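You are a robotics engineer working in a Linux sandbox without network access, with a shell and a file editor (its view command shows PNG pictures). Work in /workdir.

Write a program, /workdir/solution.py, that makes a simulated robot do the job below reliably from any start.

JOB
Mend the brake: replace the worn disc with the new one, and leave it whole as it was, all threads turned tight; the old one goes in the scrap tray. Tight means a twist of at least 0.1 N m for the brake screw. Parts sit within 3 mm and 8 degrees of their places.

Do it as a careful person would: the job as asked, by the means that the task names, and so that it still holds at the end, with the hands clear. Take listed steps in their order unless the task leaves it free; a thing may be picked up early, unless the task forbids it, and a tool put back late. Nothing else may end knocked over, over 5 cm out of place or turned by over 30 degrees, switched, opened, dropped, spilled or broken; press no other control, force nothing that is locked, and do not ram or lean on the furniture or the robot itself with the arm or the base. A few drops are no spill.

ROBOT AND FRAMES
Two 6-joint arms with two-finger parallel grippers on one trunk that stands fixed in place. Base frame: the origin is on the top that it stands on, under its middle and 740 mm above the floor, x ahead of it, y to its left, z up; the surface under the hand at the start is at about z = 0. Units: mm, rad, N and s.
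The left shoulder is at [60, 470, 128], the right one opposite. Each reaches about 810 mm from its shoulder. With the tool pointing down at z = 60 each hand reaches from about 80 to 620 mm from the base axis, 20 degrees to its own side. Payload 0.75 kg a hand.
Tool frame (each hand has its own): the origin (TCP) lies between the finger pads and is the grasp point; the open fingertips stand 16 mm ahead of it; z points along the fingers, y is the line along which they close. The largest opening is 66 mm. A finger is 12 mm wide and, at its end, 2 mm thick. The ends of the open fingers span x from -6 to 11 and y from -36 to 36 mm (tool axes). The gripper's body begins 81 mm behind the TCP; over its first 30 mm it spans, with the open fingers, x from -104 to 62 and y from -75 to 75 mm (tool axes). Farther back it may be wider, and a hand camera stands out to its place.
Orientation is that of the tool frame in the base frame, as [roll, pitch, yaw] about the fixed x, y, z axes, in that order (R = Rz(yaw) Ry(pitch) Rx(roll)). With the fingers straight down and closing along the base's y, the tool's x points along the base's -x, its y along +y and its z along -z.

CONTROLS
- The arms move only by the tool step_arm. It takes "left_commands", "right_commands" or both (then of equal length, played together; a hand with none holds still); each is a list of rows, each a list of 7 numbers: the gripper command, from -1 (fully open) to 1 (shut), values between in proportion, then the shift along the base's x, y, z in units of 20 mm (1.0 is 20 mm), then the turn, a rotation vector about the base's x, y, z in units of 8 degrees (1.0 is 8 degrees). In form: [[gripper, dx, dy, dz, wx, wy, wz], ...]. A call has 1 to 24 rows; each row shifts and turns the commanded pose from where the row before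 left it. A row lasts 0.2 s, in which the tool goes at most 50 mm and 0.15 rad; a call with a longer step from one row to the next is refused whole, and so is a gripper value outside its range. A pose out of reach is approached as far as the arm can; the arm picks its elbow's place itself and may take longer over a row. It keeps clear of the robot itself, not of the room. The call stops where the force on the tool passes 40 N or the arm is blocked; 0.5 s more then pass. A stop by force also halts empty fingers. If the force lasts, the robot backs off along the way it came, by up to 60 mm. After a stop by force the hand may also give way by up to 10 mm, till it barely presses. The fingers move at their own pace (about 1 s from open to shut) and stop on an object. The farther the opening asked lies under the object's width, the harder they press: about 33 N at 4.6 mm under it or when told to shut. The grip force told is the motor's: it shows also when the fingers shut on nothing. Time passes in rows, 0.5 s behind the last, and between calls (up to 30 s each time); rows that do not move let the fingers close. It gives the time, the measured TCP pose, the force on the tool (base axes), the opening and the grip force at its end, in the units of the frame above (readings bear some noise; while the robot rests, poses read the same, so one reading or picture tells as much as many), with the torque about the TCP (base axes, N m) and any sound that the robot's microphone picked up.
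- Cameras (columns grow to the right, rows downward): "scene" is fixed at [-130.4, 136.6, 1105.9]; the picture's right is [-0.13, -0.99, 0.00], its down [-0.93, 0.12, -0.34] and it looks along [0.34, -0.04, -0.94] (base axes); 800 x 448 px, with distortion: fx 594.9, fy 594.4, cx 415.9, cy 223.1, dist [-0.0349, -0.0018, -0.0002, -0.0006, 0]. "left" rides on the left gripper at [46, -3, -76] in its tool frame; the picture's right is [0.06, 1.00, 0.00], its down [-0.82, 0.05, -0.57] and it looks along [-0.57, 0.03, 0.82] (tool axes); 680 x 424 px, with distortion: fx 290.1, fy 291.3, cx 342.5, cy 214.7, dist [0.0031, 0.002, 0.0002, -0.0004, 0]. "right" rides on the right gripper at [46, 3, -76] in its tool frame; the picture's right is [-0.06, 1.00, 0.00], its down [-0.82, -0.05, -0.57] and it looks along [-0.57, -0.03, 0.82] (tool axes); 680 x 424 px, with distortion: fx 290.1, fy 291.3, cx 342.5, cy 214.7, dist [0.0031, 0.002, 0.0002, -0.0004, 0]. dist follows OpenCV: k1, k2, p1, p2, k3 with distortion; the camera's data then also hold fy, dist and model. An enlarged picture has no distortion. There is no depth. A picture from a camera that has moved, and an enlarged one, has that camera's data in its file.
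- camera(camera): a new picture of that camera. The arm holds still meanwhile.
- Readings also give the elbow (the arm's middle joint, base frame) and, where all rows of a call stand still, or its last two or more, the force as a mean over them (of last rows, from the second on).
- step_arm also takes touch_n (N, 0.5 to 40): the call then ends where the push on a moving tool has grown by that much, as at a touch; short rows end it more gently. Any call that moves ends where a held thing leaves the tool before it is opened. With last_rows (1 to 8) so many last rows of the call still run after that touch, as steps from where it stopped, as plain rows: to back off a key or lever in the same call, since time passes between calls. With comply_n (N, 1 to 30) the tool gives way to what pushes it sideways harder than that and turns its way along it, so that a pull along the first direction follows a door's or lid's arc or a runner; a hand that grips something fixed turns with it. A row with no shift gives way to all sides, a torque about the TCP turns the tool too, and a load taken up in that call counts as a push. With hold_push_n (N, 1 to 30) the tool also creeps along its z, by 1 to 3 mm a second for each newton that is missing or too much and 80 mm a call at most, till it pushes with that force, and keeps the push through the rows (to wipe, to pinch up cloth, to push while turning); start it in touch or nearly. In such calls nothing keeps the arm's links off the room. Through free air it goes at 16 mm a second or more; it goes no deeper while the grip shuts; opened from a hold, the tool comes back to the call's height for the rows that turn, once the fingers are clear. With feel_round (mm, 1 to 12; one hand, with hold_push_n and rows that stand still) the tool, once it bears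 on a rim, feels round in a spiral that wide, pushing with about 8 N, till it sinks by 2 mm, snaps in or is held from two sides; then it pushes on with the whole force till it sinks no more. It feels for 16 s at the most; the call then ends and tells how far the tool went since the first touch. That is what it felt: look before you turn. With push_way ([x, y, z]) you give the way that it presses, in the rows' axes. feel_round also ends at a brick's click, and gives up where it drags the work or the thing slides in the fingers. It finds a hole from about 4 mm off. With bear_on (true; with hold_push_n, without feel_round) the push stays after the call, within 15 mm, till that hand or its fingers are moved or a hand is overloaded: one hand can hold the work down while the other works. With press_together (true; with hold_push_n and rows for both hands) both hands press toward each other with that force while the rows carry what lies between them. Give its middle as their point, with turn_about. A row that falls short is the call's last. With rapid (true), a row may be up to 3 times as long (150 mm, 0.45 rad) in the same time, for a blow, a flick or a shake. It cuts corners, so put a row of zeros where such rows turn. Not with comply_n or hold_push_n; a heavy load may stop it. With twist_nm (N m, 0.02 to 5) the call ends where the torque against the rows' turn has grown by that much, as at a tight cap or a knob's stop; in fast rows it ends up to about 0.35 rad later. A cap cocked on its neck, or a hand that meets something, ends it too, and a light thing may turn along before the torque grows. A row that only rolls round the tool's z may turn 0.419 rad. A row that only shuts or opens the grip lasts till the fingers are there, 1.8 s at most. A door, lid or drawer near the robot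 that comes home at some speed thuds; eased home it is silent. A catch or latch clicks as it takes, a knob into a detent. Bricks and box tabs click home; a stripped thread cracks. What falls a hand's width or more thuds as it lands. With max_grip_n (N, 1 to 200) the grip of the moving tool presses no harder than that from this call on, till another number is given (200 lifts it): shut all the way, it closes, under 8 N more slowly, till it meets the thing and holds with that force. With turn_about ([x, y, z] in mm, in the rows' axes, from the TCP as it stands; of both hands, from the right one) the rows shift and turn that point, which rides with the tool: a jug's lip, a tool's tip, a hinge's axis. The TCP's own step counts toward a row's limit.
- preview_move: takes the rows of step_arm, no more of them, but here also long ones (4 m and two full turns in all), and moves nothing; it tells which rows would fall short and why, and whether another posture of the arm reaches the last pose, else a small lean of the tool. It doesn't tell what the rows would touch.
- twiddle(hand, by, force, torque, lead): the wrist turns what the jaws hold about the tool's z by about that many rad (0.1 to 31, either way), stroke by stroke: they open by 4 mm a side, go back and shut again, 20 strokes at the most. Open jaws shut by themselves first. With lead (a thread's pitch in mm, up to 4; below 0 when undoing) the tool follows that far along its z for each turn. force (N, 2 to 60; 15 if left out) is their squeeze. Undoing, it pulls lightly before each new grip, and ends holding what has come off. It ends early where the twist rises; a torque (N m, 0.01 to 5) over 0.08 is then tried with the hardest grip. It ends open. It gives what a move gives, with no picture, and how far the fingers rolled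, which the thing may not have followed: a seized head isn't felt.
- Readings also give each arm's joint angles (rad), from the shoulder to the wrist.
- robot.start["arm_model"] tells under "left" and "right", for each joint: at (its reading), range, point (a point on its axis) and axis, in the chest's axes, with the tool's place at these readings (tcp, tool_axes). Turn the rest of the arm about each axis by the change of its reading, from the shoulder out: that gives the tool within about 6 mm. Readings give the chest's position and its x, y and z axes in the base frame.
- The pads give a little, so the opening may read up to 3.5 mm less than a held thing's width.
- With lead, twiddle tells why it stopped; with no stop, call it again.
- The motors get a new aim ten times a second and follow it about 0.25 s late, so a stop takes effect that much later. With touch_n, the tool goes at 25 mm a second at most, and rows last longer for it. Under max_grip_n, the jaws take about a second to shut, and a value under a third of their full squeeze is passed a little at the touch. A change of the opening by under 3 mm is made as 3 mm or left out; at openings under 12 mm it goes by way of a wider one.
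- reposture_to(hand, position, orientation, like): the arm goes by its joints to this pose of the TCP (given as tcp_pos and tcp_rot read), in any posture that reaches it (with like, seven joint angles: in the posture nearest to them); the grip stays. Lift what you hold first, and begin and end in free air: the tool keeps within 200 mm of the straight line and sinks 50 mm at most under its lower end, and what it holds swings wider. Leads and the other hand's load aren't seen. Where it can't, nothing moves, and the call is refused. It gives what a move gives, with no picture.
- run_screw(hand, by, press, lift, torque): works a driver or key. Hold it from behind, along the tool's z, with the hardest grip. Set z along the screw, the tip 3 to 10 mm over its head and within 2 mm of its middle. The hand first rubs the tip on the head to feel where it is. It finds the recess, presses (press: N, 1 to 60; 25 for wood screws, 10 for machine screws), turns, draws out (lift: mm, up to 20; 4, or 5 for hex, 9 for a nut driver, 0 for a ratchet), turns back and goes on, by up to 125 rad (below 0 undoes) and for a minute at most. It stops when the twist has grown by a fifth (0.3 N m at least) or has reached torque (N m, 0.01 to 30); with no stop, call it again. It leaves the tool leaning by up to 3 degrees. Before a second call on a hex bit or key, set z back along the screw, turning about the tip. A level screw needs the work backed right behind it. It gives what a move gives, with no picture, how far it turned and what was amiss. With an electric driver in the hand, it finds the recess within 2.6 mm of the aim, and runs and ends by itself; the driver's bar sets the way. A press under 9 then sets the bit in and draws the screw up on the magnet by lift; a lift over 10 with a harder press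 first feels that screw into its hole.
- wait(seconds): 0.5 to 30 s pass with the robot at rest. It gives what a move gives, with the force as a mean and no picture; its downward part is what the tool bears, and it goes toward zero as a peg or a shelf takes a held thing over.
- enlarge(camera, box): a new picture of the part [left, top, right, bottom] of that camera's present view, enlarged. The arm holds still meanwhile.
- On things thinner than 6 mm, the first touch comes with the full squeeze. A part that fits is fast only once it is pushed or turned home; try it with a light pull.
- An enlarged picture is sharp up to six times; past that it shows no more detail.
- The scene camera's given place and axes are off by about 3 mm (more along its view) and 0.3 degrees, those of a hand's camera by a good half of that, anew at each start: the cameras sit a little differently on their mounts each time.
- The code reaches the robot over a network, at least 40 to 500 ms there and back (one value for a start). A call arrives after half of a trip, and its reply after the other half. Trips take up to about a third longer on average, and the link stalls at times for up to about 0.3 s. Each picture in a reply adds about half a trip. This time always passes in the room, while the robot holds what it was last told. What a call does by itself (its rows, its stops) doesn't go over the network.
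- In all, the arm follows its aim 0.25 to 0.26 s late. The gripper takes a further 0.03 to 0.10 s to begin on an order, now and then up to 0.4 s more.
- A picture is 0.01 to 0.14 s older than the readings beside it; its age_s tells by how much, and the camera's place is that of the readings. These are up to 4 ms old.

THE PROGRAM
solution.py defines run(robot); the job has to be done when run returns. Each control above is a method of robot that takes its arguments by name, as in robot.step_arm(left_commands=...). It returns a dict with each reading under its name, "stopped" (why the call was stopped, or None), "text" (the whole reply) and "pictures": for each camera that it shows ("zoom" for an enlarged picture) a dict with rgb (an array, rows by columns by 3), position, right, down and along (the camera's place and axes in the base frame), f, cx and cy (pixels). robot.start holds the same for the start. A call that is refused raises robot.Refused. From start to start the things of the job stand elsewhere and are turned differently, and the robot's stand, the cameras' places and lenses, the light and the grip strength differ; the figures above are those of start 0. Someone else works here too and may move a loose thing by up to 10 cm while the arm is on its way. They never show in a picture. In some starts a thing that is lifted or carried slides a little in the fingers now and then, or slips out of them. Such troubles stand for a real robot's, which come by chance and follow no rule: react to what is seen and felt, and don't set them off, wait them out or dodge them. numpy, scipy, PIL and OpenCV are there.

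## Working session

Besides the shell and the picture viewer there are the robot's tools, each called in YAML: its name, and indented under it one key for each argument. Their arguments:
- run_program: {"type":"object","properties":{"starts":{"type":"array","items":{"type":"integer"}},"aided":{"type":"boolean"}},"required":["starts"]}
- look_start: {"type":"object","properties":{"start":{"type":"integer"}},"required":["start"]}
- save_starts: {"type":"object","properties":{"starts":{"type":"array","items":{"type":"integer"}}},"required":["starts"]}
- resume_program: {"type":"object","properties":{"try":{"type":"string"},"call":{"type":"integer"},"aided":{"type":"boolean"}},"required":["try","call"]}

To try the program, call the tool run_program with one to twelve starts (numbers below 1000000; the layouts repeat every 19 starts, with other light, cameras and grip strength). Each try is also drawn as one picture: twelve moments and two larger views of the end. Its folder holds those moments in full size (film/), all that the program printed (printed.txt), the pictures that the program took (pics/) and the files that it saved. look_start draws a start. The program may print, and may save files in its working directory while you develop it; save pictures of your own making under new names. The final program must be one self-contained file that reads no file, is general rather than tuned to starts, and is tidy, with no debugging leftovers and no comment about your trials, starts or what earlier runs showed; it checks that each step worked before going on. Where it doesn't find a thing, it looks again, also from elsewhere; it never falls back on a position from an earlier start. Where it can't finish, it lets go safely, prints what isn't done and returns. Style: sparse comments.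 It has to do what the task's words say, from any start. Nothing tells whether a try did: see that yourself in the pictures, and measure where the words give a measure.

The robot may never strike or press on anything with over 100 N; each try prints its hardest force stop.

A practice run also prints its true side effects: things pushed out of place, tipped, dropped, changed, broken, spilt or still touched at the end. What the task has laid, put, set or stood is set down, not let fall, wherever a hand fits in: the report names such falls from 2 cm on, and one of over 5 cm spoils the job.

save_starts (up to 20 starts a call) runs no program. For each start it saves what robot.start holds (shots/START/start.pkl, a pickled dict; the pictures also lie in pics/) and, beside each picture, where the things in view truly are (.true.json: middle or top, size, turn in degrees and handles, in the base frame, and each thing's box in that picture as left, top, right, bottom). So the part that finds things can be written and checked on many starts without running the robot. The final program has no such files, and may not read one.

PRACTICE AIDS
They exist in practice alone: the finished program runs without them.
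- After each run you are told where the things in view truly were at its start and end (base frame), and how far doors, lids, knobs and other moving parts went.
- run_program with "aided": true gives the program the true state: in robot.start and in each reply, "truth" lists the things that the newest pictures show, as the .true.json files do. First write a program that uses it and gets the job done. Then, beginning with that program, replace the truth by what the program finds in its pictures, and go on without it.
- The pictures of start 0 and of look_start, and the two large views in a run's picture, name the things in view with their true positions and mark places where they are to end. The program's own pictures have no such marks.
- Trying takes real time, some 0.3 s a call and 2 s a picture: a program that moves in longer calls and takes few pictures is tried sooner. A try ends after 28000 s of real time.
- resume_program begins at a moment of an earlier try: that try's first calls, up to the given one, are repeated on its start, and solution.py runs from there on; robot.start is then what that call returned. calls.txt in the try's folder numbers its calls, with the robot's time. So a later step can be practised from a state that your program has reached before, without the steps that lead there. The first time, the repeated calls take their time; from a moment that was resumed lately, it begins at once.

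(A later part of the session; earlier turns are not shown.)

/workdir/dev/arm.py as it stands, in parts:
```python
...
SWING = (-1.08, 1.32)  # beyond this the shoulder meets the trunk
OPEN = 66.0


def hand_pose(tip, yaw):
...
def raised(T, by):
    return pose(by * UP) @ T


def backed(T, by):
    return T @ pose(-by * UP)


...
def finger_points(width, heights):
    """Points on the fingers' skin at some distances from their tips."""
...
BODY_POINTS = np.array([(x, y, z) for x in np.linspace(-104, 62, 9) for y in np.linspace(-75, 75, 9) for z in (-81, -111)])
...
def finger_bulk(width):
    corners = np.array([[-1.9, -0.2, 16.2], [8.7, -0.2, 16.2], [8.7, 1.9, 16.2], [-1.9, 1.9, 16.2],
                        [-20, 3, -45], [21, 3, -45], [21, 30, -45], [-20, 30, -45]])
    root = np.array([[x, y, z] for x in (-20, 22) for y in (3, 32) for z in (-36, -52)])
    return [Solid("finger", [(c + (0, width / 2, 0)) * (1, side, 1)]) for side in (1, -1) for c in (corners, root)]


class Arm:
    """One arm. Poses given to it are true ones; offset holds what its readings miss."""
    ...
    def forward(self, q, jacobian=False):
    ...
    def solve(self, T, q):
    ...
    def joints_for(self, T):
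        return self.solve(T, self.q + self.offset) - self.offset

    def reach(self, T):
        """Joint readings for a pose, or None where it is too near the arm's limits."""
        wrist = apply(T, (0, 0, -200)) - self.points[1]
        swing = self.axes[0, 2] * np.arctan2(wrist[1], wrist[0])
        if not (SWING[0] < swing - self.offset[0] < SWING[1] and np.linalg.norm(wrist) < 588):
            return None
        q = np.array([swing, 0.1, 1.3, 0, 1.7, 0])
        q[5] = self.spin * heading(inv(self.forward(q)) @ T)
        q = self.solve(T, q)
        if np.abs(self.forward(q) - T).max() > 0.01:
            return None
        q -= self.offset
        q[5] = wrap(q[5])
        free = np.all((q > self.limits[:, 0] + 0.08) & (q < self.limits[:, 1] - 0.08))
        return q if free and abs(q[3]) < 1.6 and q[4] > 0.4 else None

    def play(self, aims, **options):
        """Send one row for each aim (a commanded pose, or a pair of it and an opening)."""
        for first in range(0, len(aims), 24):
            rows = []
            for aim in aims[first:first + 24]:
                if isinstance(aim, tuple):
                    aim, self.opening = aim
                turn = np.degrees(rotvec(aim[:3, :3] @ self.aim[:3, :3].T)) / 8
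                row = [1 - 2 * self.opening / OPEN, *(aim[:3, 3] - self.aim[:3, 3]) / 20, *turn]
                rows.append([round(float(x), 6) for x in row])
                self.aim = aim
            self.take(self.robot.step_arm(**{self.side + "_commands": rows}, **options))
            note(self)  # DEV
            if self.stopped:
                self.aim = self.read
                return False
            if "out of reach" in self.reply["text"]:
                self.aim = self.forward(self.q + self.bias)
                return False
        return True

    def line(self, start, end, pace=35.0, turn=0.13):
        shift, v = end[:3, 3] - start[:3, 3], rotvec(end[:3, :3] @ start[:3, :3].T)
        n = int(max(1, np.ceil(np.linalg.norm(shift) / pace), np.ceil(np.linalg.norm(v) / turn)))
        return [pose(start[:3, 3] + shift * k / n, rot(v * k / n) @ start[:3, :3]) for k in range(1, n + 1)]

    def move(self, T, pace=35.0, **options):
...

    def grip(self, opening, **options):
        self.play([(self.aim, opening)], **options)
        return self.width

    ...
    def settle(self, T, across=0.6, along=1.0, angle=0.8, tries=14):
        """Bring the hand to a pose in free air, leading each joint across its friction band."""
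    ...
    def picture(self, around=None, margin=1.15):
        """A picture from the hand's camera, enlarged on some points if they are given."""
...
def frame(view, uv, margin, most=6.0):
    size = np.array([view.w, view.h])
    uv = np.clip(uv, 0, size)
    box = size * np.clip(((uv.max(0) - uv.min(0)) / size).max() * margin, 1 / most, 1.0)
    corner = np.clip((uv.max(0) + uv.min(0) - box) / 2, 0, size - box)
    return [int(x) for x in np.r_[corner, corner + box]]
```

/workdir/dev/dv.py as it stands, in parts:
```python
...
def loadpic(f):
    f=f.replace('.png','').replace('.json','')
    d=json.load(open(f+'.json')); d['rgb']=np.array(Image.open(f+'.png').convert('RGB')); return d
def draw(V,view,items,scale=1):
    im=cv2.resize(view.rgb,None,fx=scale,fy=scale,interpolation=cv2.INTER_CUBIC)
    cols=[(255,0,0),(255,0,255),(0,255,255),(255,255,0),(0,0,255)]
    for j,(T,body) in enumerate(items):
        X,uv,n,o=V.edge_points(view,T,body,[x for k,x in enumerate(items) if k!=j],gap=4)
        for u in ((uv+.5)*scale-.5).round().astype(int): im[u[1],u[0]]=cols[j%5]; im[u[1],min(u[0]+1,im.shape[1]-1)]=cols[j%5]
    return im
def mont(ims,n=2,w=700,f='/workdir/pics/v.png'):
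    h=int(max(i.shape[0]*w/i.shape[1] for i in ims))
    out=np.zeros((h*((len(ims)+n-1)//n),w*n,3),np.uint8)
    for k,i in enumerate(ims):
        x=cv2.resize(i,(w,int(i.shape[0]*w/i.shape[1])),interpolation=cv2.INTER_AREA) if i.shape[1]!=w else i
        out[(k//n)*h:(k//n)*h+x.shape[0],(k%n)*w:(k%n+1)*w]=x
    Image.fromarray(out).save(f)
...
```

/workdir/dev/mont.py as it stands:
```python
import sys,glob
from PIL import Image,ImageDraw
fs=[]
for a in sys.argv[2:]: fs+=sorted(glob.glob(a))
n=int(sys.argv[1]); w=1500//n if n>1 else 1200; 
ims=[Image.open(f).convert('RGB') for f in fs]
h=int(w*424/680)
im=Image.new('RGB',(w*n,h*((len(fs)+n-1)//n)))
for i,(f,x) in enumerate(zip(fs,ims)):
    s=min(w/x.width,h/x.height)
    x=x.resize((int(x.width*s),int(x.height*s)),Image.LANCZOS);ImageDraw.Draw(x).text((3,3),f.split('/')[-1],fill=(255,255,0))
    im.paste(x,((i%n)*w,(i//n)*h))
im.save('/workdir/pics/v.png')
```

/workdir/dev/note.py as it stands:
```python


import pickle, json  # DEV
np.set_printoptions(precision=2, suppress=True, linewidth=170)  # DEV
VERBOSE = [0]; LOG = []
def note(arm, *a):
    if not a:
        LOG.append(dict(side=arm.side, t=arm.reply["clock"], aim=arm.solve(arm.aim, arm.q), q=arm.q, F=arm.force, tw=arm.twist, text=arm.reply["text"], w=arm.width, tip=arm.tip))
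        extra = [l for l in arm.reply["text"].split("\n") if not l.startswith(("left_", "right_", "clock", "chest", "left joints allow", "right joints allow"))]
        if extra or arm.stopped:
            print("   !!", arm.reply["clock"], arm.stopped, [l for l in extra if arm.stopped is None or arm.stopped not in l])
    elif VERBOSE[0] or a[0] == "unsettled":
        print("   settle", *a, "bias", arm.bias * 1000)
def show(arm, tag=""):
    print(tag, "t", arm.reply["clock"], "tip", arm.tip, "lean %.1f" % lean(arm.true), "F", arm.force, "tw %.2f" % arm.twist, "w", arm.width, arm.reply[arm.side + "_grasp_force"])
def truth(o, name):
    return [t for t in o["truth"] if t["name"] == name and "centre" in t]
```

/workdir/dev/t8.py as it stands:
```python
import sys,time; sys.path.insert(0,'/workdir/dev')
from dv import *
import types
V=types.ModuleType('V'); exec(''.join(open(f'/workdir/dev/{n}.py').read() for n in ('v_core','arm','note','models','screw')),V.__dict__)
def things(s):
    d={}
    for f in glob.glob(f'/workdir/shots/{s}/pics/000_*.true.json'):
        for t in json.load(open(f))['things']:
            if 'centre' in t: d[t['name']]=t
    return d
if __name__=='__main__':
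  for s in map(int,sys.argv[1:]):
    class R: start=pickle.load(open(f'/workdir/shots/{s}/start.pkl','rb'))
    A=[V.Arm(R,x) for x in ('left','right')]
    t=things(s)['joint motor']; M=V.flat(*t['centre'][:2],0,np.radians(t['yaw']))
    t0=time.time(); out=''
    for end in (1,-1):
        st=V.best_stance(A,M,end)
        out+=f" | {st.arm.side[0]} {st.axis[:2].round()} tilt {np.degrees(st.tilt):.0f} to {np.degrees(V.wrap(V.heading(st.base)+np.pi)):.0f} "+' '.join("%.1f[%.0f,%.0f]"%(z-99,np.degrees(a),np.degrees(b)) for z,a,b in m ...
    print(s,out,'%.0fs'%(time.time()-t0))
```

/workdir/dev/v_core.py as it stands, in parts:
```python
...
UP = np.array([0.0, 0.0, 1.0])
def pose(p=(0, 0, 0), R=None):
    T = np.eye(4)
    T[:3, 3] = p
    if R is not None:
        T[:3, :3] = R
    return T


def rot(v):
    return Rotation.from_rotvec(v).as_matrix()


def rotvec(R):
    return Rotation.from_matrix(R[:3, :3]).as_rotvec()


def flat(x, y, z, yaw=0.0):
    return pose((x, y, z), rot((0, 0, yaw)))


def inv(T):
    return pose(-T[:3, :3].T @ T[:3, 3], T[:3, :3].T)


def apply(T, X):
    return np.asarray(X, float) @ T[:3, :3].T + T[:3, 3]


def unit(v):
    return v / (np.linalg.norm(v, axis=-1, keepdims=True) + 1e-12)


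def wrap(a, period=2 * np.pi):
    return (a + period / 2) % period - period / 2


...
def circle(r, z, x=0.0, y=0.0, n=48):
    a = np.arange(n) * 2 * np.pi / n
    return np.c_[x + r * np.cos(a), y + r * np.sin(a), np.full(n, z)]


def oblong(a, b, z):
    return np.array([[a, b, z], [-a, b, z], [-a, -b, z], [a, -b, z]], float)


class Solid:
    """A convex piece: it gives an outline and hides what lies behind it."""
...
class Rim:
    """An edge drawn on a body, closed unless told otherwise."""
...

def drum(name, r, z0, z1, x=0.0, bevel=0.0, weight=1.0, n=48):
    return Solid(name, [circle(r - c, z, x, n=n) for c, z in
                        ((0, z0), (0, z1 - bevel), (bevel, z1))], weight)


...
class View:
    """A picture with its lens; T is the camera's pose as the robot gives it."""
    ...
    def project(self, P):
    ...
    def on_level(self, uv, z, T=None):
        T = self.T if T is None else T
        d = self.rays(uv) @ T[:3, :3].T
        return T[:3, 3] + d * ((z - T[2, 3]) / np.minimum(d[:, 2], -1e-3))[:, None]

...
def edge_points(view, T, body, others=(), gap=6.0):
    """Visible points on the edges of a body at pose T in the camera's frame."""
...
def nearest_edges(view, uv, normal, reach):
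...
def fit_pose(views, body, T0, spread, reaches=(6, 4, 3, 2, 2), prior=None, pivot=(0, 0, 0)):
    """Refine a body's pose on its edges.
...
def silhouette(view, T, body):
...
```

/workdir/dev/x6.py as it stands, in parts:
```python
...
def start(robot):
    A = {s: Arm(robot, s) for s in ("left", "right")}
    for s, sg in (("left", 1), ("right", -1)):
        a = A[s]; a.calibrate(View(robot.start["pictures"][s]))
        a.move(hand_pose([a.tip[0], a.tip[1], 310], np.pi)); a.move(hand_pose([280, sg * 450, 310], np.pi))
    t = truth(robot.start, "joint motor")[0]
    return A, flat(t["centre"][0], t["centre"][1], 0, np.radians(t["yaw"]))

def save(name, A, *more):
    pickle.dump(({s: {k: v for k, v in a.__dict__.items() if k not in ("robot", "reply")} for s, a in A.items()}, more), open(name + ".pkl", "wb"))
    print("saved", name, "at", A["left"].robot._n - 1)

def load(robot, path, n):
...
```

View /workdir/pics/v.png

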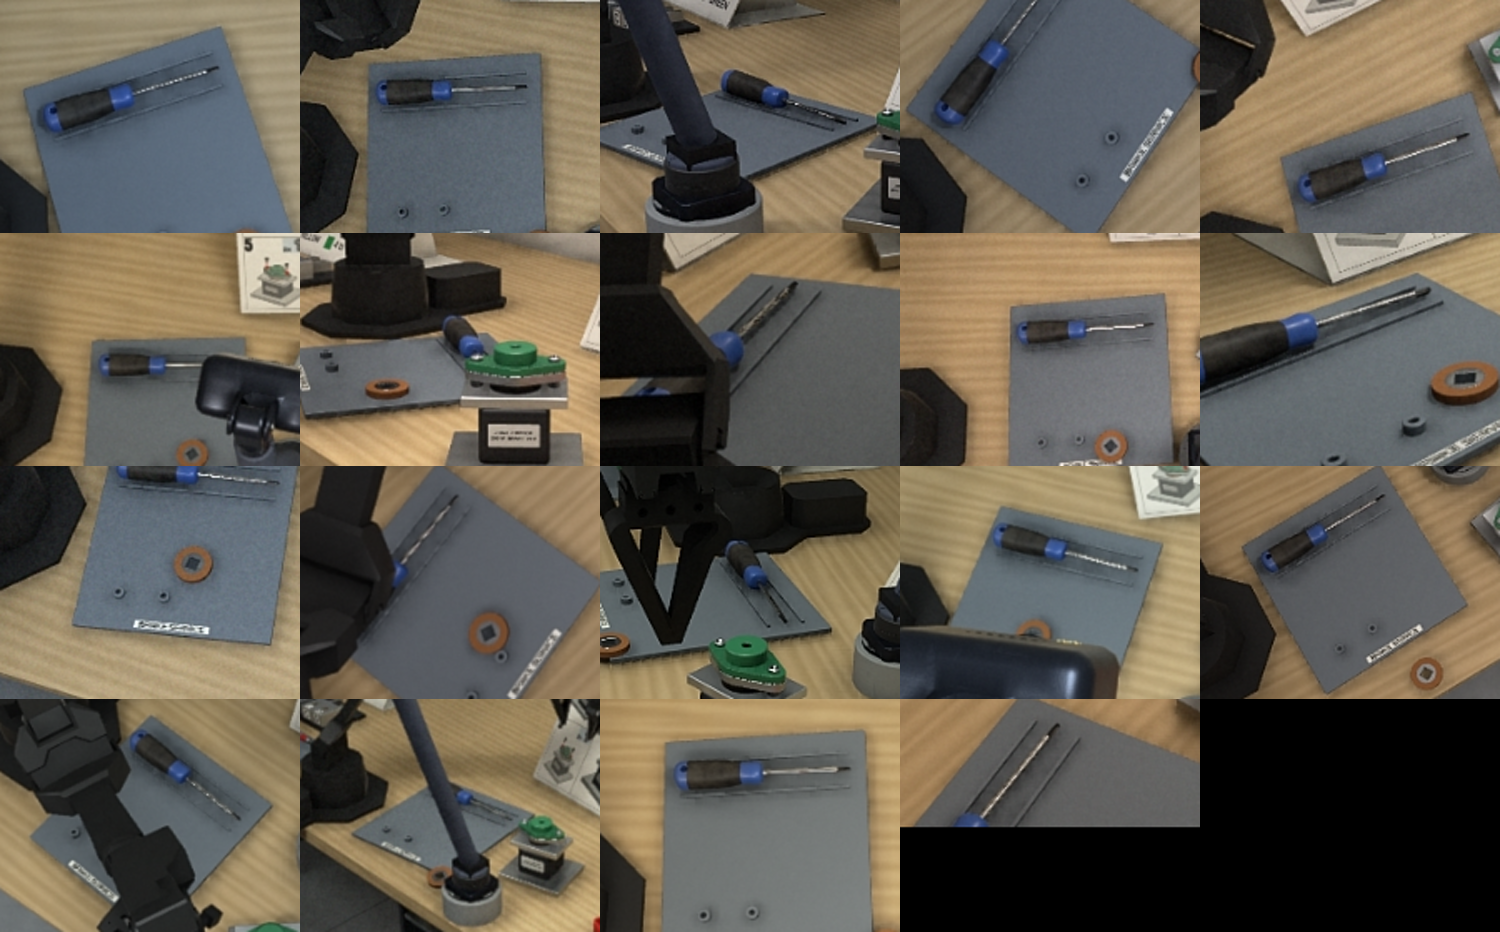

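```bash
cd /workdir && cat > dev/t13.py <<'E'
from t8 import *
v=V.View(loadpic('/workdir/runs/029_start1/pics/015_zoom'))
im=cv2.resize(v.rgb,None,fx=2.2,fy=2.2,interpolation=cv2.INTER_CUBIC); print(v.rgb.shape,v.f,v.c)
# rectify onto the plane through the axis that faces the camera
E=v.T[:3,3]
ends=v.on_level(np.array([[202,608-467],[726,633-467]])*v.w/750,24); print(ends,np.linalg.norm(ends[1]-ends[0]))
d=V.unit(ends[1]-ends[0]); k=204/np.linalg.norm(ends[1]-ends[0]); ends=E+(ends-E)*k
n=V.unit(np.cross(d,ends[0]-E))
X,Y=np.meshgrid(np.arange(-4,210,1/7),np.arange(-22,22,1/7))
P=ends[1]-X[...,None]*d+Y[...,None]*n
uv=v.project(V.apply(V.inv(v.T),P.reshape(-1,3))).reshape(X.shape+(2,)).astype(np.float32)
r=cv2.remap(v.rgb,uv,None,cv2.INTER_CUBIC); r=(255*(r/255.)**0.6).astype(np.uint8)
for x in range(0,210,10): cv2.line(r,((x+4)*7,0),((x+4)*7,15),(255,255,0),1); cv2.putText(r,str(x),((x+4)*7-8,28),0,0.4,(255,255,0))
for y in range(-20,21,5): cv2.line(r,(0,(y+22)*7),(1498,(y+22)*7),(255,0,0),1) if y%10==0 else None
Image.fromarray(r).save('/workdir/pics/v.png'); print('eye along',(ends[1]-E)@d,'dist',np.linalg.norm(np.cross(E-ends[1],d)))
E
python3 dev/t13.py
```

```text
(423, 680, 3) [327.4 327.4] [301.4 240.9]
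[[185.24 348.77  24.  ]
 [229.55 154.74  24.  ]] 199.0268437225055
eye along 150.15038693303867 dist 148.1922066301781
```

View /workdir/pics/v.png

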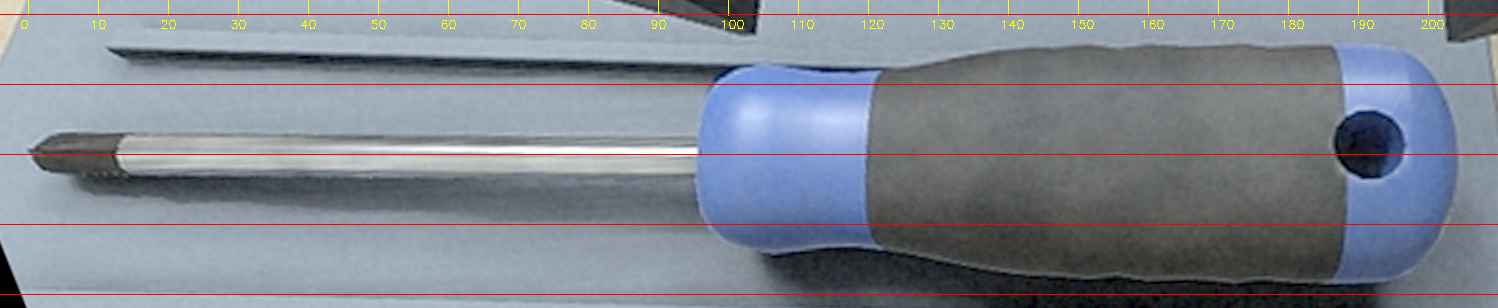

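```bash
cd /workdir && python3 - <<'E'
import re
s=open('dev/v_core.py').read()
s=s.replace('''def drum(name''','''class Contour:
    """One side of the outline of a body that is turned about z; profile holds (height, radius)."""

    def __init__(self, profile, side, weight=1.0):
        z, r = np.array(profile, float).T
        self.z = np.linspace(z[0], z[-1], 40)
        self.r = np.interp(self.z, z, r)
        self.slope = np.gradient(self.r, self.z)
        self.side, self.weight = side, weight

    def outline(self, eye_T):
        eye = inv(eye_T)[:3, 3]
        cos = (self.r - self.slope * (self.z - eye[2])) / np.hypot(*eye[:2])
        a = np.arctan2(eye[1], eye[0]) + self.side * np.arccos(np.clip(cos, -1, 1))
        points = np.c_[self.r * np.cos(a), self.r * np.sin(a), self.z]
        points = points[(np.abs(cos) < 1) & (apply(eye_T, points)[:, 2] > 10)]
        return points if len(points) > 2 else None


def drum(name''',1)
open('dev/v_core.py','w').write(s)
s=open('dev/arm.py').read()
a=s.index('    def reach(self, T):'); b=s.index('    def play(')
s=s[:a]+'''    def reach(self, T, spare=0.0):
        """Joint readings for a pose, or None where it is too near the arm's limits."""
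        x, y, h = T[:3, 3] - WRIST * T[:3, 2] - self.points[1]
        r, azimuth = np.hypot(x, y), np.arctan2(y, x)
        d, swing = np.hypot(r, h), self.axes[0, 2] * azimuth
        if not (SWING[0] + spare < swing - self.offset[0] < SWING[1] - spare and 150 < d < 592 - 300 * spare):
            return None
        upper = np.arctan2(r, h) - np.arccos((UPPER ** 2 + d * d - FORE ** 2) / (2 * UPPER * d))
        fore = np.arctan2(r, h) + np.arccos((FORE ** 2 + d * d - UPPER ** 2) / (2 * FORE * d))
        R = rot((0, -fore, 0)) @ rot((0, 0, -azimuth)) @ T[:3, :3]
        q = np.array([swing, upper - KINK, fore - upper + KINK, self.spin * np.arctan2(R[1, 2], R[0, 2]),
                      np.arccos(np.clip(R[2, 2], -1, 1)), self.spin * np.arctan2(R[2, 1], -R[2, 0])]) - self.offset
        q[5] = wrap(q[5])
        free = np.all((q > self.limits[:, 0] + 0.08 + spare) & (q < self.limits[:, 1] - 0.08 - spare))
        return q if free and q[4] > 0.27 + spare else None

'''+s[b:]
s=s.replace("OPEN = 66.0\n","OPEN = 66.0\nUPPER, FORE, WRIST, KINK = 305.94, 300.0, 200.0, 0.1974  # link lengths; the upper arm's bend\n")
open('dev/arm.py','w').write(s)
E
cat >> dev/models.py <<'E'


SHAFT = [(0, 0.7), (3, 2.4), (6, 3), (96, 3)]
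HANDLE = [(96.5, 7), (99, 11), (102, 12.8), (106, 13.3), (112, 12.7), (121, 12.6), (130, 14.3), (140, 15.8), (150, 16.3),
          (165, 16.6), (191, 16.7), (195, 16), (198, 14.5), (202, 10), (204, 4)]
DRIVER = ([Contour(profile, side) for profile in (SHAFT[2:], SHAFT[:3], HANDLE) for side in (1, -1)]
          + [Rim("band", circle(r, z)) for r, z in ((3.05, 13), (12.8, 121.5), (16.7, 186.5))]
          + [Solid("core", [circle(r, z, n=24) for z, r in part], 0) for part in (SHAFT, HANDLE[:4], HANDLE[3:6], HANDLE[5:])])
E
cat > dev/t14.py <<'E'
from t8 import *
class R: start=pickle.load(open('/workdir/shots/1/start.pkl','rb'))
for x in ('left','right'):
    a=V.Arm(R,x); q=np.array([.5,.2,1.2,.7,.9,-1]); print(a.reach(a.forward(q)),a.spin,a.axes[0])
D=V.flat(205,253,24,np.radians(-78))@V.pose((102,0,0),np.c_[[0,0,1],[0,1,0],[-1,0,0]])
ims=[]
for n in ('010_zoom','015_zoom','019_left','009_left'):
    v=V.View(loadpic('/workdir/runs/029_start1/pics/'+n))
    a=V.Arm(R,'left'); v.blind=cv2.dilate(V.silhouette(v,V.inv(a.mount),V.finger_bulk(66)),np.ones((15,15)))
    T=D
    for sp,re in (((10,10,10,4,4,.01),(30,24,16,10,6)),((10,10,10,4,4,.01),(6,4,3,2,2))):
        T,s,c=V.fit_pose([(v,v.T,[])],V.DRIVER,T,sp,re,pivot=(0,0,140))
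    print(n,s,c,T[:3,3],T[:3,2]); ims.append(draw(V,v,[(V.inv(v.T)@T,V.DRIVER)]))
mont(ims,2,680)
E
python3 dev/t14.py
```

```text
[ 0.5  0.2  1.2  0.7  0.9 -1. ] -1.0 [ 0.  0. -1.]
[ 0.5  0.2  1.2  0.7  0.9 -1. ] 1.0 [0. 0. 1.]
010_zoom 0.8026315789473685 122 [228.88 154.9   24.24] [-0.21  0.98  0.04]
015_zoom 0.8439024390243902 173 [229.13 151.97  21.55] [-0.21  0.98 -0.  ]
019_left 0.6422764227642277 79 [213.37 158.68  -5.66] [-0.13  0.97  0.2 ]
009_left 0.7622377622377622 109 [229.12 154.24  23.35] [-0.21  0.98  0.04]
```

View /workdir/pics/v.png

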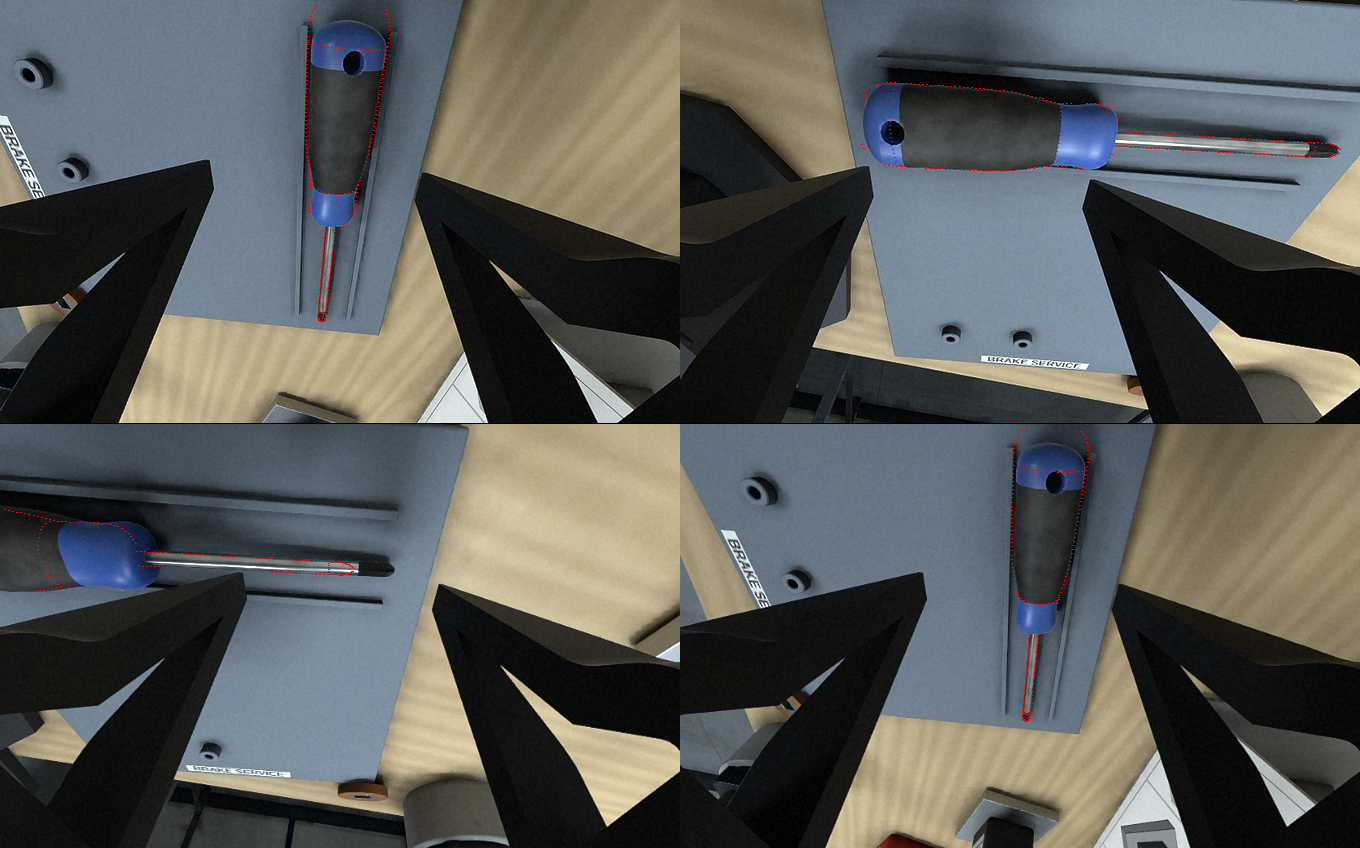

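```bash
cd /workdir && cat >> dev/dv.py <<'E'
def bundle(V,mk,d,sets,reaches=(8,5,3,2),free=(0,1,2,3,4,5),sd=None):
    """d: dict of dims; sets: list of [view, C, T, others]; joint least squares on distances to the projected outlines"""
    from scipy.optimize import least_squares
    keys=list(d); x0=np.array([d[k] for k in keys],float); free=list(free)
    for reach in reaches:
        body=mk(d); data=[]
        for v,C,T,others in sets:
            X,uv,n,o=V.edge_points(v,V.inv(C)@T,body,[(V.inv(C)@To,b) for To,b in others]); off,st=V.nearest_edges(v,uv,n,reach)
            k=st>3; data.append((uv[k]+off[k,None]*n[k],n[k],o[k]))
        def poses(x):
            out=[]
            for j,S in enumerate(sets):
                e=np.zeros(6); e[free]=x[len(keys)+j*len(free):][:len(free)]; out.append(S[2]@V.pose(e[:3],V.rot(e[3:]/100)))
            return out
        def res(x):
            b=mk(dict(zip(keys,x))); r=[(x[:len(keys)]-x0)/np.array([(sd or {}).get(k,3) for k in keys]),x[len(keys):]/10]
            for (v,C,_,_),T,(p,n,o) in zip(sets,poses(x),data):
                Tc=V.inv(C)@T; rr=np.zeros(len(p))
                for i in np.unique(o):
                    L=v.project(V.apply(Tc,b[i].outline(Tc))); q=p[o==i][:,None]; e=np.diff(L,axis=0)
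                    t=np.clip(((q-L[:-1])*e).sum(2)/((e*e).sum(1)+1e-9),0,1); df=q-L[:-1]-t[...,None]*e
                    k=(df**2).sum(2).argmin(1); rr[o==i]=(df[np.arange(len(k)),k]*n[o==i]).sum(1)
                r.append(rr)
            return np.concatenate(r)
        o=least_squares(res,np.r_[[d[k] for k in keys],np.zeros(len(sets)*len(free))],loss='cauchy',f_scale=max(.5,reach/4),diff_step=None,max_nfev=12)
        for S,T in zip(sets,poses(o.x)): S[2]=T
        d.update(zip(keys,o.x))
    cov=np.sqrt(np.diag(np.linalg.inv(o.jac.T@o.jac)))*0.6
    print(' '.join(f"{k}={d[k]:.2f}±{e:.2f}" for k,e in zip(keys,cov)),'share %.2f'%(np.abs(o.fun)<1).mean())
E
cat > dev/t14.py <<'E'
from t8 import *
class R: start=pickle.load(open('/workdir/shots/1/start.pkl','rb'))
def mk(d):
    n=d['n']; S=[(0,0.7),(3,d['r3']),(6,d['rs']),(n,d['rs'])]
    H=[(n+.3,7),(n+3,d['a']),(n+6,d['b']),(n+10,d['c']),(n+16,d['d']),(d['b1'],d['e']),(d['b1']+9,d['f']),(d['b1']+19,d['g']),(d['b1']+29,d['h']),(170,d['i']),(190,d['j']),(195,d['k']),(199,d['l']),(202,d['m']),(204,4)]
    mk.H=H
    return ([V.Contour(p,s) for p in (S[2:],S[:3],H) for s in (1,-1)]+[V.Rim("band",V.circle(r,z)) for r,z in ((d['rs']+.05,d['b0']),(d['e']+.2,d['b1']),(d['j']+.1,d['b2']))]
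       +[V.Solid("core",[V.circle(r,z,n=24) for z,r in part],0) for part in (S,H[:4],H[3:6],H[5:])])
d=dict(n=98,b0=13,b1=124,b2=186,rs=3,r3=2.4,a=11,b=12.8,c=13.3,d=12.7,e=12.6,f=14.3,g=15.8,h=16.3,i=16.6,j=16.7,k=16,l=14,m=10)
D=V.flat(205,253,24,np.radians(-78))@V.pose((102,0,0),np.c_[[0,0,1],[0,1,0],[-1,0,0]])
sets=[]
marks={'010_zoom':((355.5,1288-934),(384,956-934)),'015_zoom':((726,633-467),(202,608-467)),'009_left':((380,328),(408,20)),'014_left':((726,148),(262,122))}
for n,(p,q) in marks.items():
    v=V.View(loadpic('/workdir/runs/029_start1/pics/'+n))
    a=V.Arm(R,'left'); v.blind=cv2.dilate(V.silhouette(v,V.inv(a.mount),V.finger_bulk(66)),np.ones((9,9)))
    e=v.on_level(np.array([p,q])*v.w/750,24); E=v.T[:3,3]; e=E+(e-E)*(204+(4 if n[:3] in('010','009') else 0))/np.linalg.norm(e[1]-e[0]); z=V.unit(e[1]-e[0])
    T=V.pose(e[0],np.c_[V.UP,np.cross(z,V.UP),z]); sets.append([v,v.T,T,[]])
if __name__=='__main__':
    bundle(V,mk,d,sets,(10,8,6,4,3,2),free=range(5),sd={k:1 for k in d if k not in('n','b1','b2','b0')})
    for S in sets: print(S[2][:3,3],S[2][:3,2])
    mk(d); print(np.round(mk.H,1).tolist())
    mont([draw(V,v,[(V.inv(C)@T,mk(d))],2)[:,:] for v,C,T,_ in sets[:2]],1,1360)
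E
time python3 dev/t14.py
```

```text
n=101.07±0.79 b0=13.00±1.80 b1=127.16±0.77 b2=187.61±0.35 rs=1.80±0.12 r3=2.81±0.10 a=11.11±0.36 b=12.44±0.27 c=13.42±0.23 d=11.79±0.65 e=12.61±0.14 f=14.16±0.13 g=15.80±0.13 h=16.10±0.16 i=16.18±0.17 j=16.31±0.19 k=16.28±0.24 l=14.46±0.30 m=10.13±0.47 share 0.94
[231.3  146.15  16.34] [-0.2   0.98  0.05]
[228.72 147.14  16.19] [-0.2   0.98  0.05]
[231.31 146.21  16.22] [-0.2   0.98  0.05]
[228.78 147.16  16.07] [-0.2   0.98  0.05]
[[101.4, 7.0], [104.1, 11.1], [107.1, 12.4], [111.1, 13.4], [117.1, 11.8], [127.2, 12.6], [136.2, 14.2], [146.2, 15.8], [156.2, 16.1], [170.0, 16.2], [190.0, 16.3], [195.0, 16.3], [199.0, 14.5], [202.0, 10.1], [204.0, 4.0]]
real	0m26.303s
user	0m30.159s
sys	0m0.309s
```

View /workdir/pics/v.png

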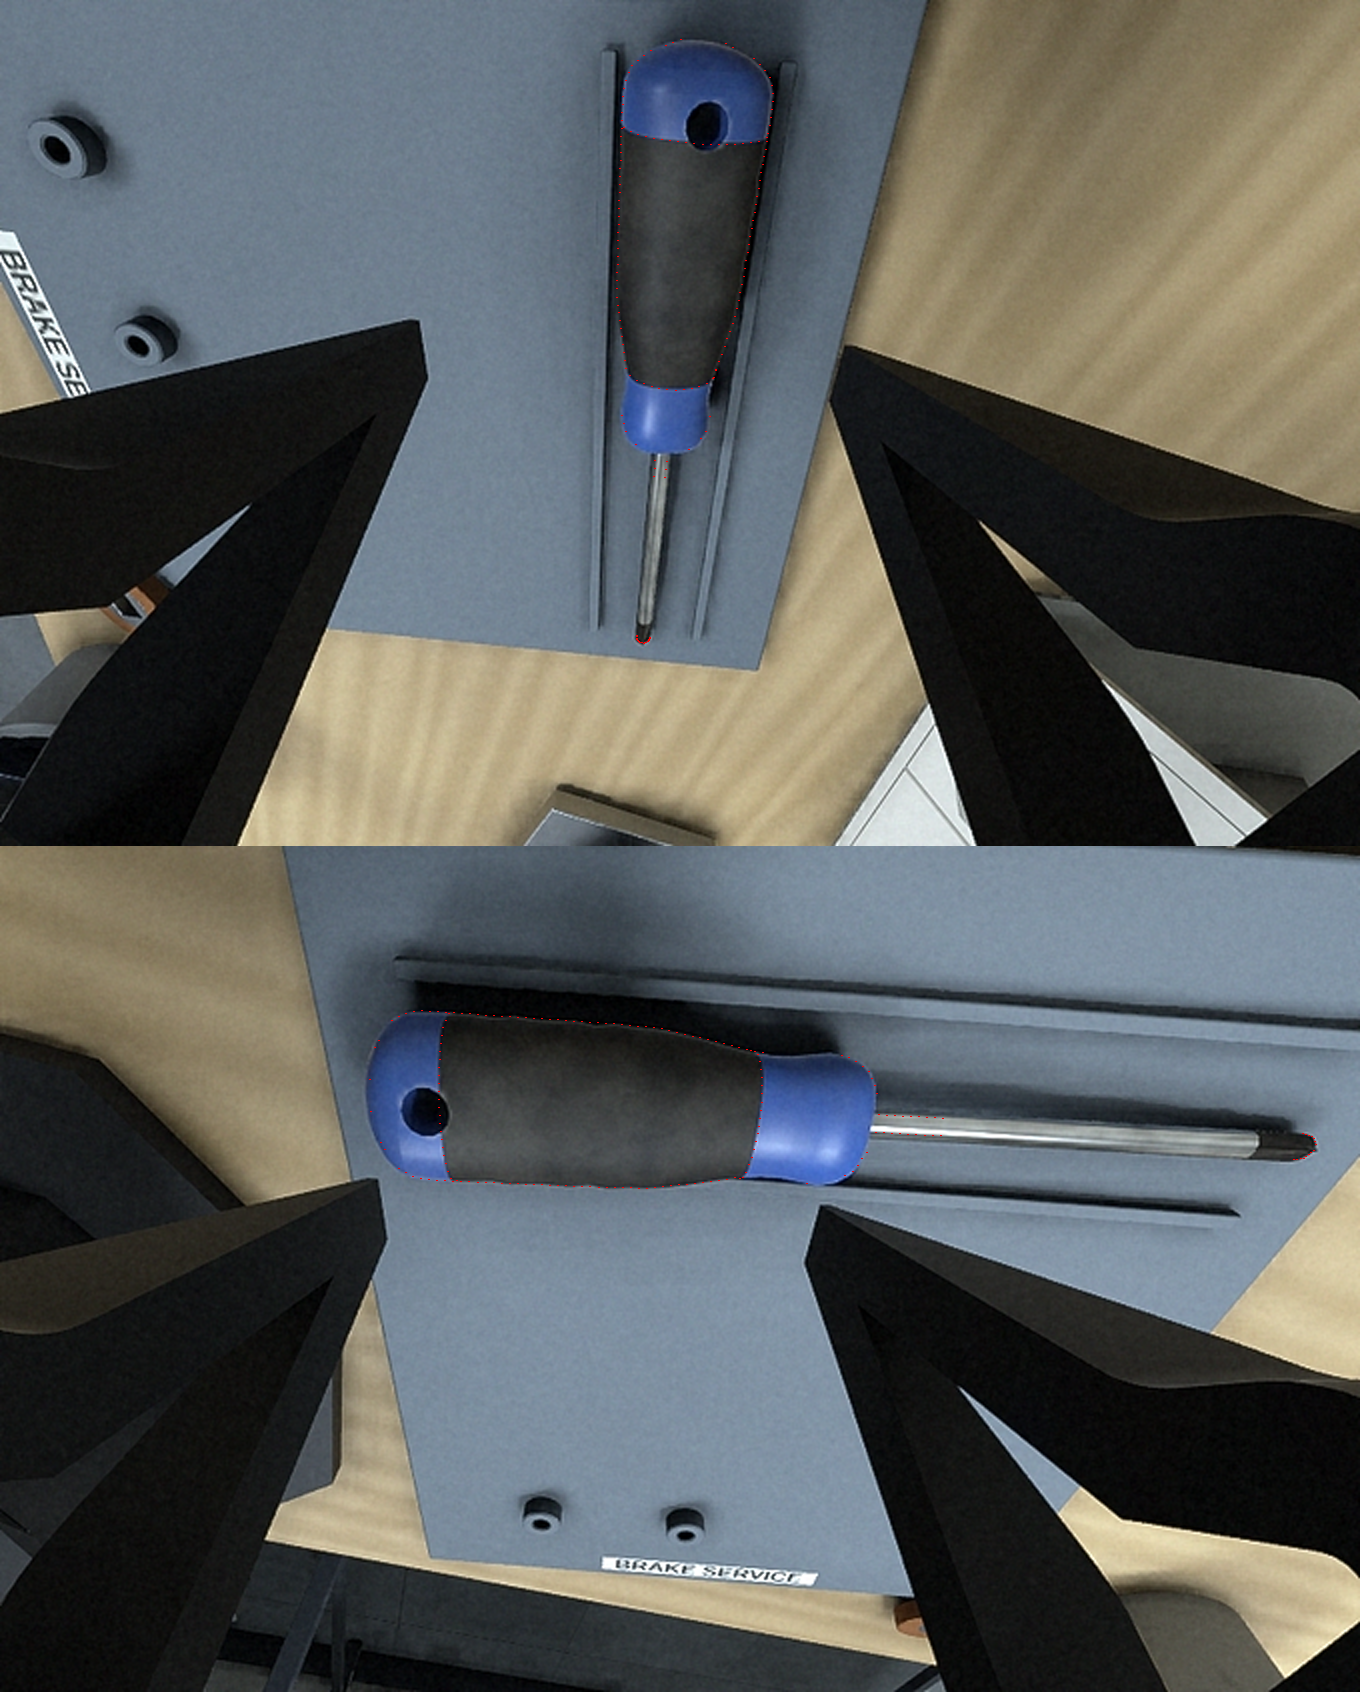

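```bash
cd /workdir && python3 - <<'E'
s=open('dev/models.py').read()
s=s[:s.index('SHAFT = [')]+'''SHAFT = [(0, 0.7), (3, 2.5), (6, 3), (101, 3)]
HANDLE = [(101.4, 7), (104, 11.1), (107, 12.4), (111, 13.3), (117, 12.5), (127, 12.6), (136, 14.2), (146, 15.8),
          (156, 16.1), (193, 16.3), (196, 15.9), (199, 14.4), (202, 10.1), (204, 4)]
DRIVER = ([Contour(profile, side) for profile in (SHAFT[2:], SHAFT[:3], HANDLE) for side in (1, -1)]
          + [Rim("band", circle(r, z)) for r, z in ((3, 13), (12.8, 127), (16.4, 187.6))]
          + [Solid("core", [circle(r - 0.15, z, n=24) for z, r in part], 0)
             for part in (SHAFT, HANDLE[:4], HANDLE[3:6], HANDLE[5:])])
'''
open('dev/models.py','w').write(s)
s=open('dev/arm.py').read()
s=s.replace('''    def grip(self''','''    def route(self, T, level, load):
        """Poses on the way to T by the joints, with the hand and its load kept above level."""
        points = np.vstack([finger_points(self.opening, [0]), BODY_POINTS, *load])

        def lifted(P):
            return raised(P, max(0, level - apply(P, points)[:, 2].min()))

        first, last = self.joints_for(lifted(self.true)), self.reach(lifted(T), -0.03)
        if last is None:
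            return None
        n = int(2 + np.abs(last - first)[:5].max() / 0.12 + abs(last - first)[5] / 0.5)
        return [(q, lifted(self.forward(q + self.offset))) for q in np.linspace(first, last, n)]

    def travel(self, T, level=135.0, load=(), pace=35.0):
        route = self.route(T, level, load)
        if route is None:
            return False
        aims = [self.aim]
        for q, P in route:
            aims += self.line(aims[-1], self.forward(self.solve(P, q + self.offset) - self.offset + self.bias), pace)
        return self.play(aims[1:]) and self.move(T, pace)

    def grip(self''',1)
open('dev/arm.py','w').write(s)
E
cat > dev/x11.py <<'E'
def driver_grip(at, back, side=0.0):
    """The hand in the driver's frame."""
    R = rot((0, -back, 0)) @ np.c_[UP, (0, 1, 0), (-1, 0, 0)]
    return flat(0, 0, 0, side) @ pose((-10, 0, at) - R @ (8.55, 0, 16) + (0, 0, 5), R)

def run(robot):
    VERBOSE[0] = 1
    A, M = start(robot); a = A["left"]
    t = truth(robot.start, "cross screwdriver")[0]
    D = flat(*t["centre"], np.radians(t["yaw"])) @ pose((102, 0, 0), np.c_[UP, (0, 1, 0), (-1, 0, 0)])
    H = driver_grip(158, np.radians(20)); print(D @ H, a.reach(D @ H))
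    a.travel(backed(D @ H, 90)); 
    def see(D, reaches):
        v = a.picture(); C = a.true @ a.mount
        T, s, c = fit_pose([(v, C, [])], DRIVER, D, (15, 15, 15, 5, 5, .01), reaches, pivot=(0, 0, 140))
        print("driver %.2f" % s, c, (inv(D) @ T)[:3, 3], np.degrees(rotvec(inv(D) @ T))); return T
    D = see(D, (40, 30, 24, 16, 10, 6, 4, 3, 2))
    a.grip(44); a.move(backed(D @ H, 30)); D = see(D, (10, 6, 4, 3, 2))
    a.move(backed(D @ H, 3), 15); a.settle(D @ H, 1.0, 1.0, 1.5)
    a.grip(0); show(a, "gripped")
    a.move(raised(a.true, 40), 15); show(a, "lifted")
    G = inv(H)
    def held(G):
        v = a.picture()
        T, s, c = fit_pose([(v, a.mount, [])], DRIVER, G, (4, 4, 4, 4, 4, .01), (12, 8, 6, 4, 3, 2, 2), pivot=(0, 0, 158))
        print("held %.2f" % s, c, (inv(G) @ T)[:3, 3], np.degrees(rotvec(inv(G) @ T))); return T
    G = held(G); home = D
    load = [apply(G, [(0, 0, 0), (0, 0, 204)])]
    ph = np.radians(75)
    P = flat(*apply(M, (34, 0, 130)), ph) @ inv(G); print(P, a.reach(P))
    print(a.travel(P, 125, load)); show(a, "over")
    G = held(G)
    save("over", A, M, G, home)
    a.picture(apply(a.true @ G, oblong(45, 45, -25)))
E
cat dev/v_core.py dev/arm.py dev/note.py dev/models.py dev/screw.py dev/x6.py dev/x11.py > solution.py
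```

```text
(no output)
```

run_program:
  starts: [9]
  aided: true

```text
start 9: the program ran to its end; ended at 33 s after 21 calls; force stops 0; side effects: br driver is still touched; picture: runs/030_start9/film.png
truly, at the start (base frame, mm): joint motor middle [171.0, -14.0, 52.0], turned -129.0 degrees; new disc middle [82.0, 196.0, 13.0], turned 149.0 degrees; pressure plate middle [171.0, -14.0, 88.0], turned -129.0 degrees; green magnet housing middle [171.0, -14.0, 102.0], turned -129.0 degrees; brake screw middle [192.0, 13.0, 96.0], turned -129.0 degrees; brake screw middle [149.0, -40.0, 96.0], turned -129.0 degrees; worn disc middle [171.0, -14.0, 80.0], turned -129.0 degrees; scrap tray top [132.0, -247.0, 4.0], turned -94.0 degrees; brake leaflet middle [446.0, -2.0, 133.0], turned -82.0 degrees; scrap tray middle [132.0, -247.0, 15.0], turned -94.0 degrees; cross screwdriver middle [224.0, 246.0, 24.0], turned -85.0 degrees; repair board middle [145.0, 239.0, 9.0], turned -85.0 degrees
truly, at the end (base frame, mm): joint motor middle [171.0, -14.0, 52.0], turned -129.0 degrees; new disc middle [82.0, 196.0, 13.0], turned 149.0 degrees; pressure plate middle [171.0, -14.0, 88.0], turned -129.0 degrees; green magnet housing middle [171.0, -14.0, 102.0], turned -129.0 degrees; brake screw middle [192.0, 13.0, 96.0], turned -129.0 degrees; brake screw middle [149.0, -40.0, 96.0], turned -129.0 degrees; worn disc middle [171.0, -14.0, 80.0], turned -129.0 degrees; scrap tray top [132.0, -247.0, 4.0], turned -94.0 degrees; cross screwdriver middle [159.0, -35.0, 216.0], turned 64.0 degrees; brake leaflet middle [446.0, -2.0, 133.0], turned -82.0 degrees; scrap tray middle [132.0, -247.0, 15.0], turned -94.0 degrees; repair board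 middle [145.0, 239.0, 9.0], turned -85.0 degrees
[[ -0.08   1.     0.03 218.91]
 [  0.94   0.09  -0.34 304.22]
 [ -0.34   0.    -0.94  31.96]
 [  0.     0.     0.     1.  ]] [ 0.57 -0.3   2.65  0.48  0.62 -1.29]
driver 0.74 96 [-9.74 -3.24 14.1 ] [0.07 7.07 0.  ]
driver 0.73 108 [-1.17  2.61 -1.98] [ 0.42 -0.4  -0.  ]
   settle 2 [ 0.04 -0.54  0.11] [-0.02 -0.15  0.  ] bias [ 25.84  16.46  14.73 -20.77 -63.41  35.14]
gripped t 20.9 tip [216.82 310.78  24.04] lean 13.5 F [ 3.35 -2.28 -0.21] tw -0.03 w 32.6 19.7
lifted t 22.5 tip [216.46 311.79  63.34] lean 13.5 F [-0.2  0.4 -4.6] tw 0.03 w 32.6 19.9
held 0.71 110 [-4.08  3.18 -5.37] [ 0.96 -1.04  0.  ]
[[ -0.1   -0.97  -0.24 153.89]
 [ -0.31   0.26  -0.91 -25.98]
 [  0.95  -0.02  -0.32 295.59]
 [  0.     0.     0.     1.  ]] [ 1.14 -0.03  1.83  1.33  0.66  1.6 ]
True
over t 32.1 tip [152.35 -42.96 273.13] lean 67.3 F [-2.7  5.9 -1.2] tw -0.01 w 32.3 20.0
held 0.45 73 [ 6.63 -3.45 -1.16] [-1.25 -2.64 -0.  ]
saved over at 20
```

```bash
cd /workdir && grep -h -E " w [0-9.]+ [0-9.]+" runs/00[3-9]_start9/printed.txt runs/01[0-9]_start*/printed.txt | sed -E 's/.* w ([0-9.]+) ([0-9.]+).*/\1 \2/' | awk '$2>5' | sort -n | awk '{printf "%s/%s  ", $1,$2}' | cut -c1-900; echo; for d in runs/0[01]*_start9; do echo $d $(grep -o -m1 -E "a = A\[\"[a-z]+\"\]" $d/solution.py | tail -1) $(grep -h -E " w [0-9.]+ [0-9.]+" $d/printed.txt | sed -E 's/.* w ([0-9.]+) ([0-9.]+).*/\1\/\2/' | awk -F/ '$2>5' | head -3); done; ls runs/030_start9/pics/*.png | tail -6 | tr '\n' ' '; python3 dev/mont.py 2 $(ls runs/030_start9/pics/*.png | tail -4)
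```

```text
0.0/15.6  0.0/15.7  0.0/15.8  0.0/16.0  0.0/16.1  0.0/16.3  0.0/16.3  0.0/26.2  8.9/32.6  8.9/32.6  8.9/32.7  8.9/32.7  8.9/32.7  8.9/32.8  8.9/32.9  8.9/33.2  9.1/32.7  9.1/33.1  9.1/33.3  9.1/33.3  9.1/33.4  37.4/32.4  37.4/33.0  37.4/33.0  37.4/33.0  37.4/33.1  37.4/33.1  37.6/33.0  

runs/003_start9
runs/004_start9
runs/005_start9
runs/006_start9
runs/007_start9 a = A["right"]
runs/008_start9 a = A["right"] 0.0/15.8
runs/009_start9 a = A["right"]
runs/010_start9 a = A["right"]
runs/012_start9 a = A["right"] 0.0/15.6 0.0/16.3 0.0/16.3
runs/013_start9 a = A["right"]
runs/014_start9 a = A["right"]
runs/015_start9 a = A["right"]
runs/030_start9/pics/000_scene.png runs/030_start9/pics/009_left.png runs/030_start9/pics/012_left.png runs/030_start9/pics/019_left.png runs/030_start9/pics/024_left.png runs/030_start9/pics/025_zoom.png 
```

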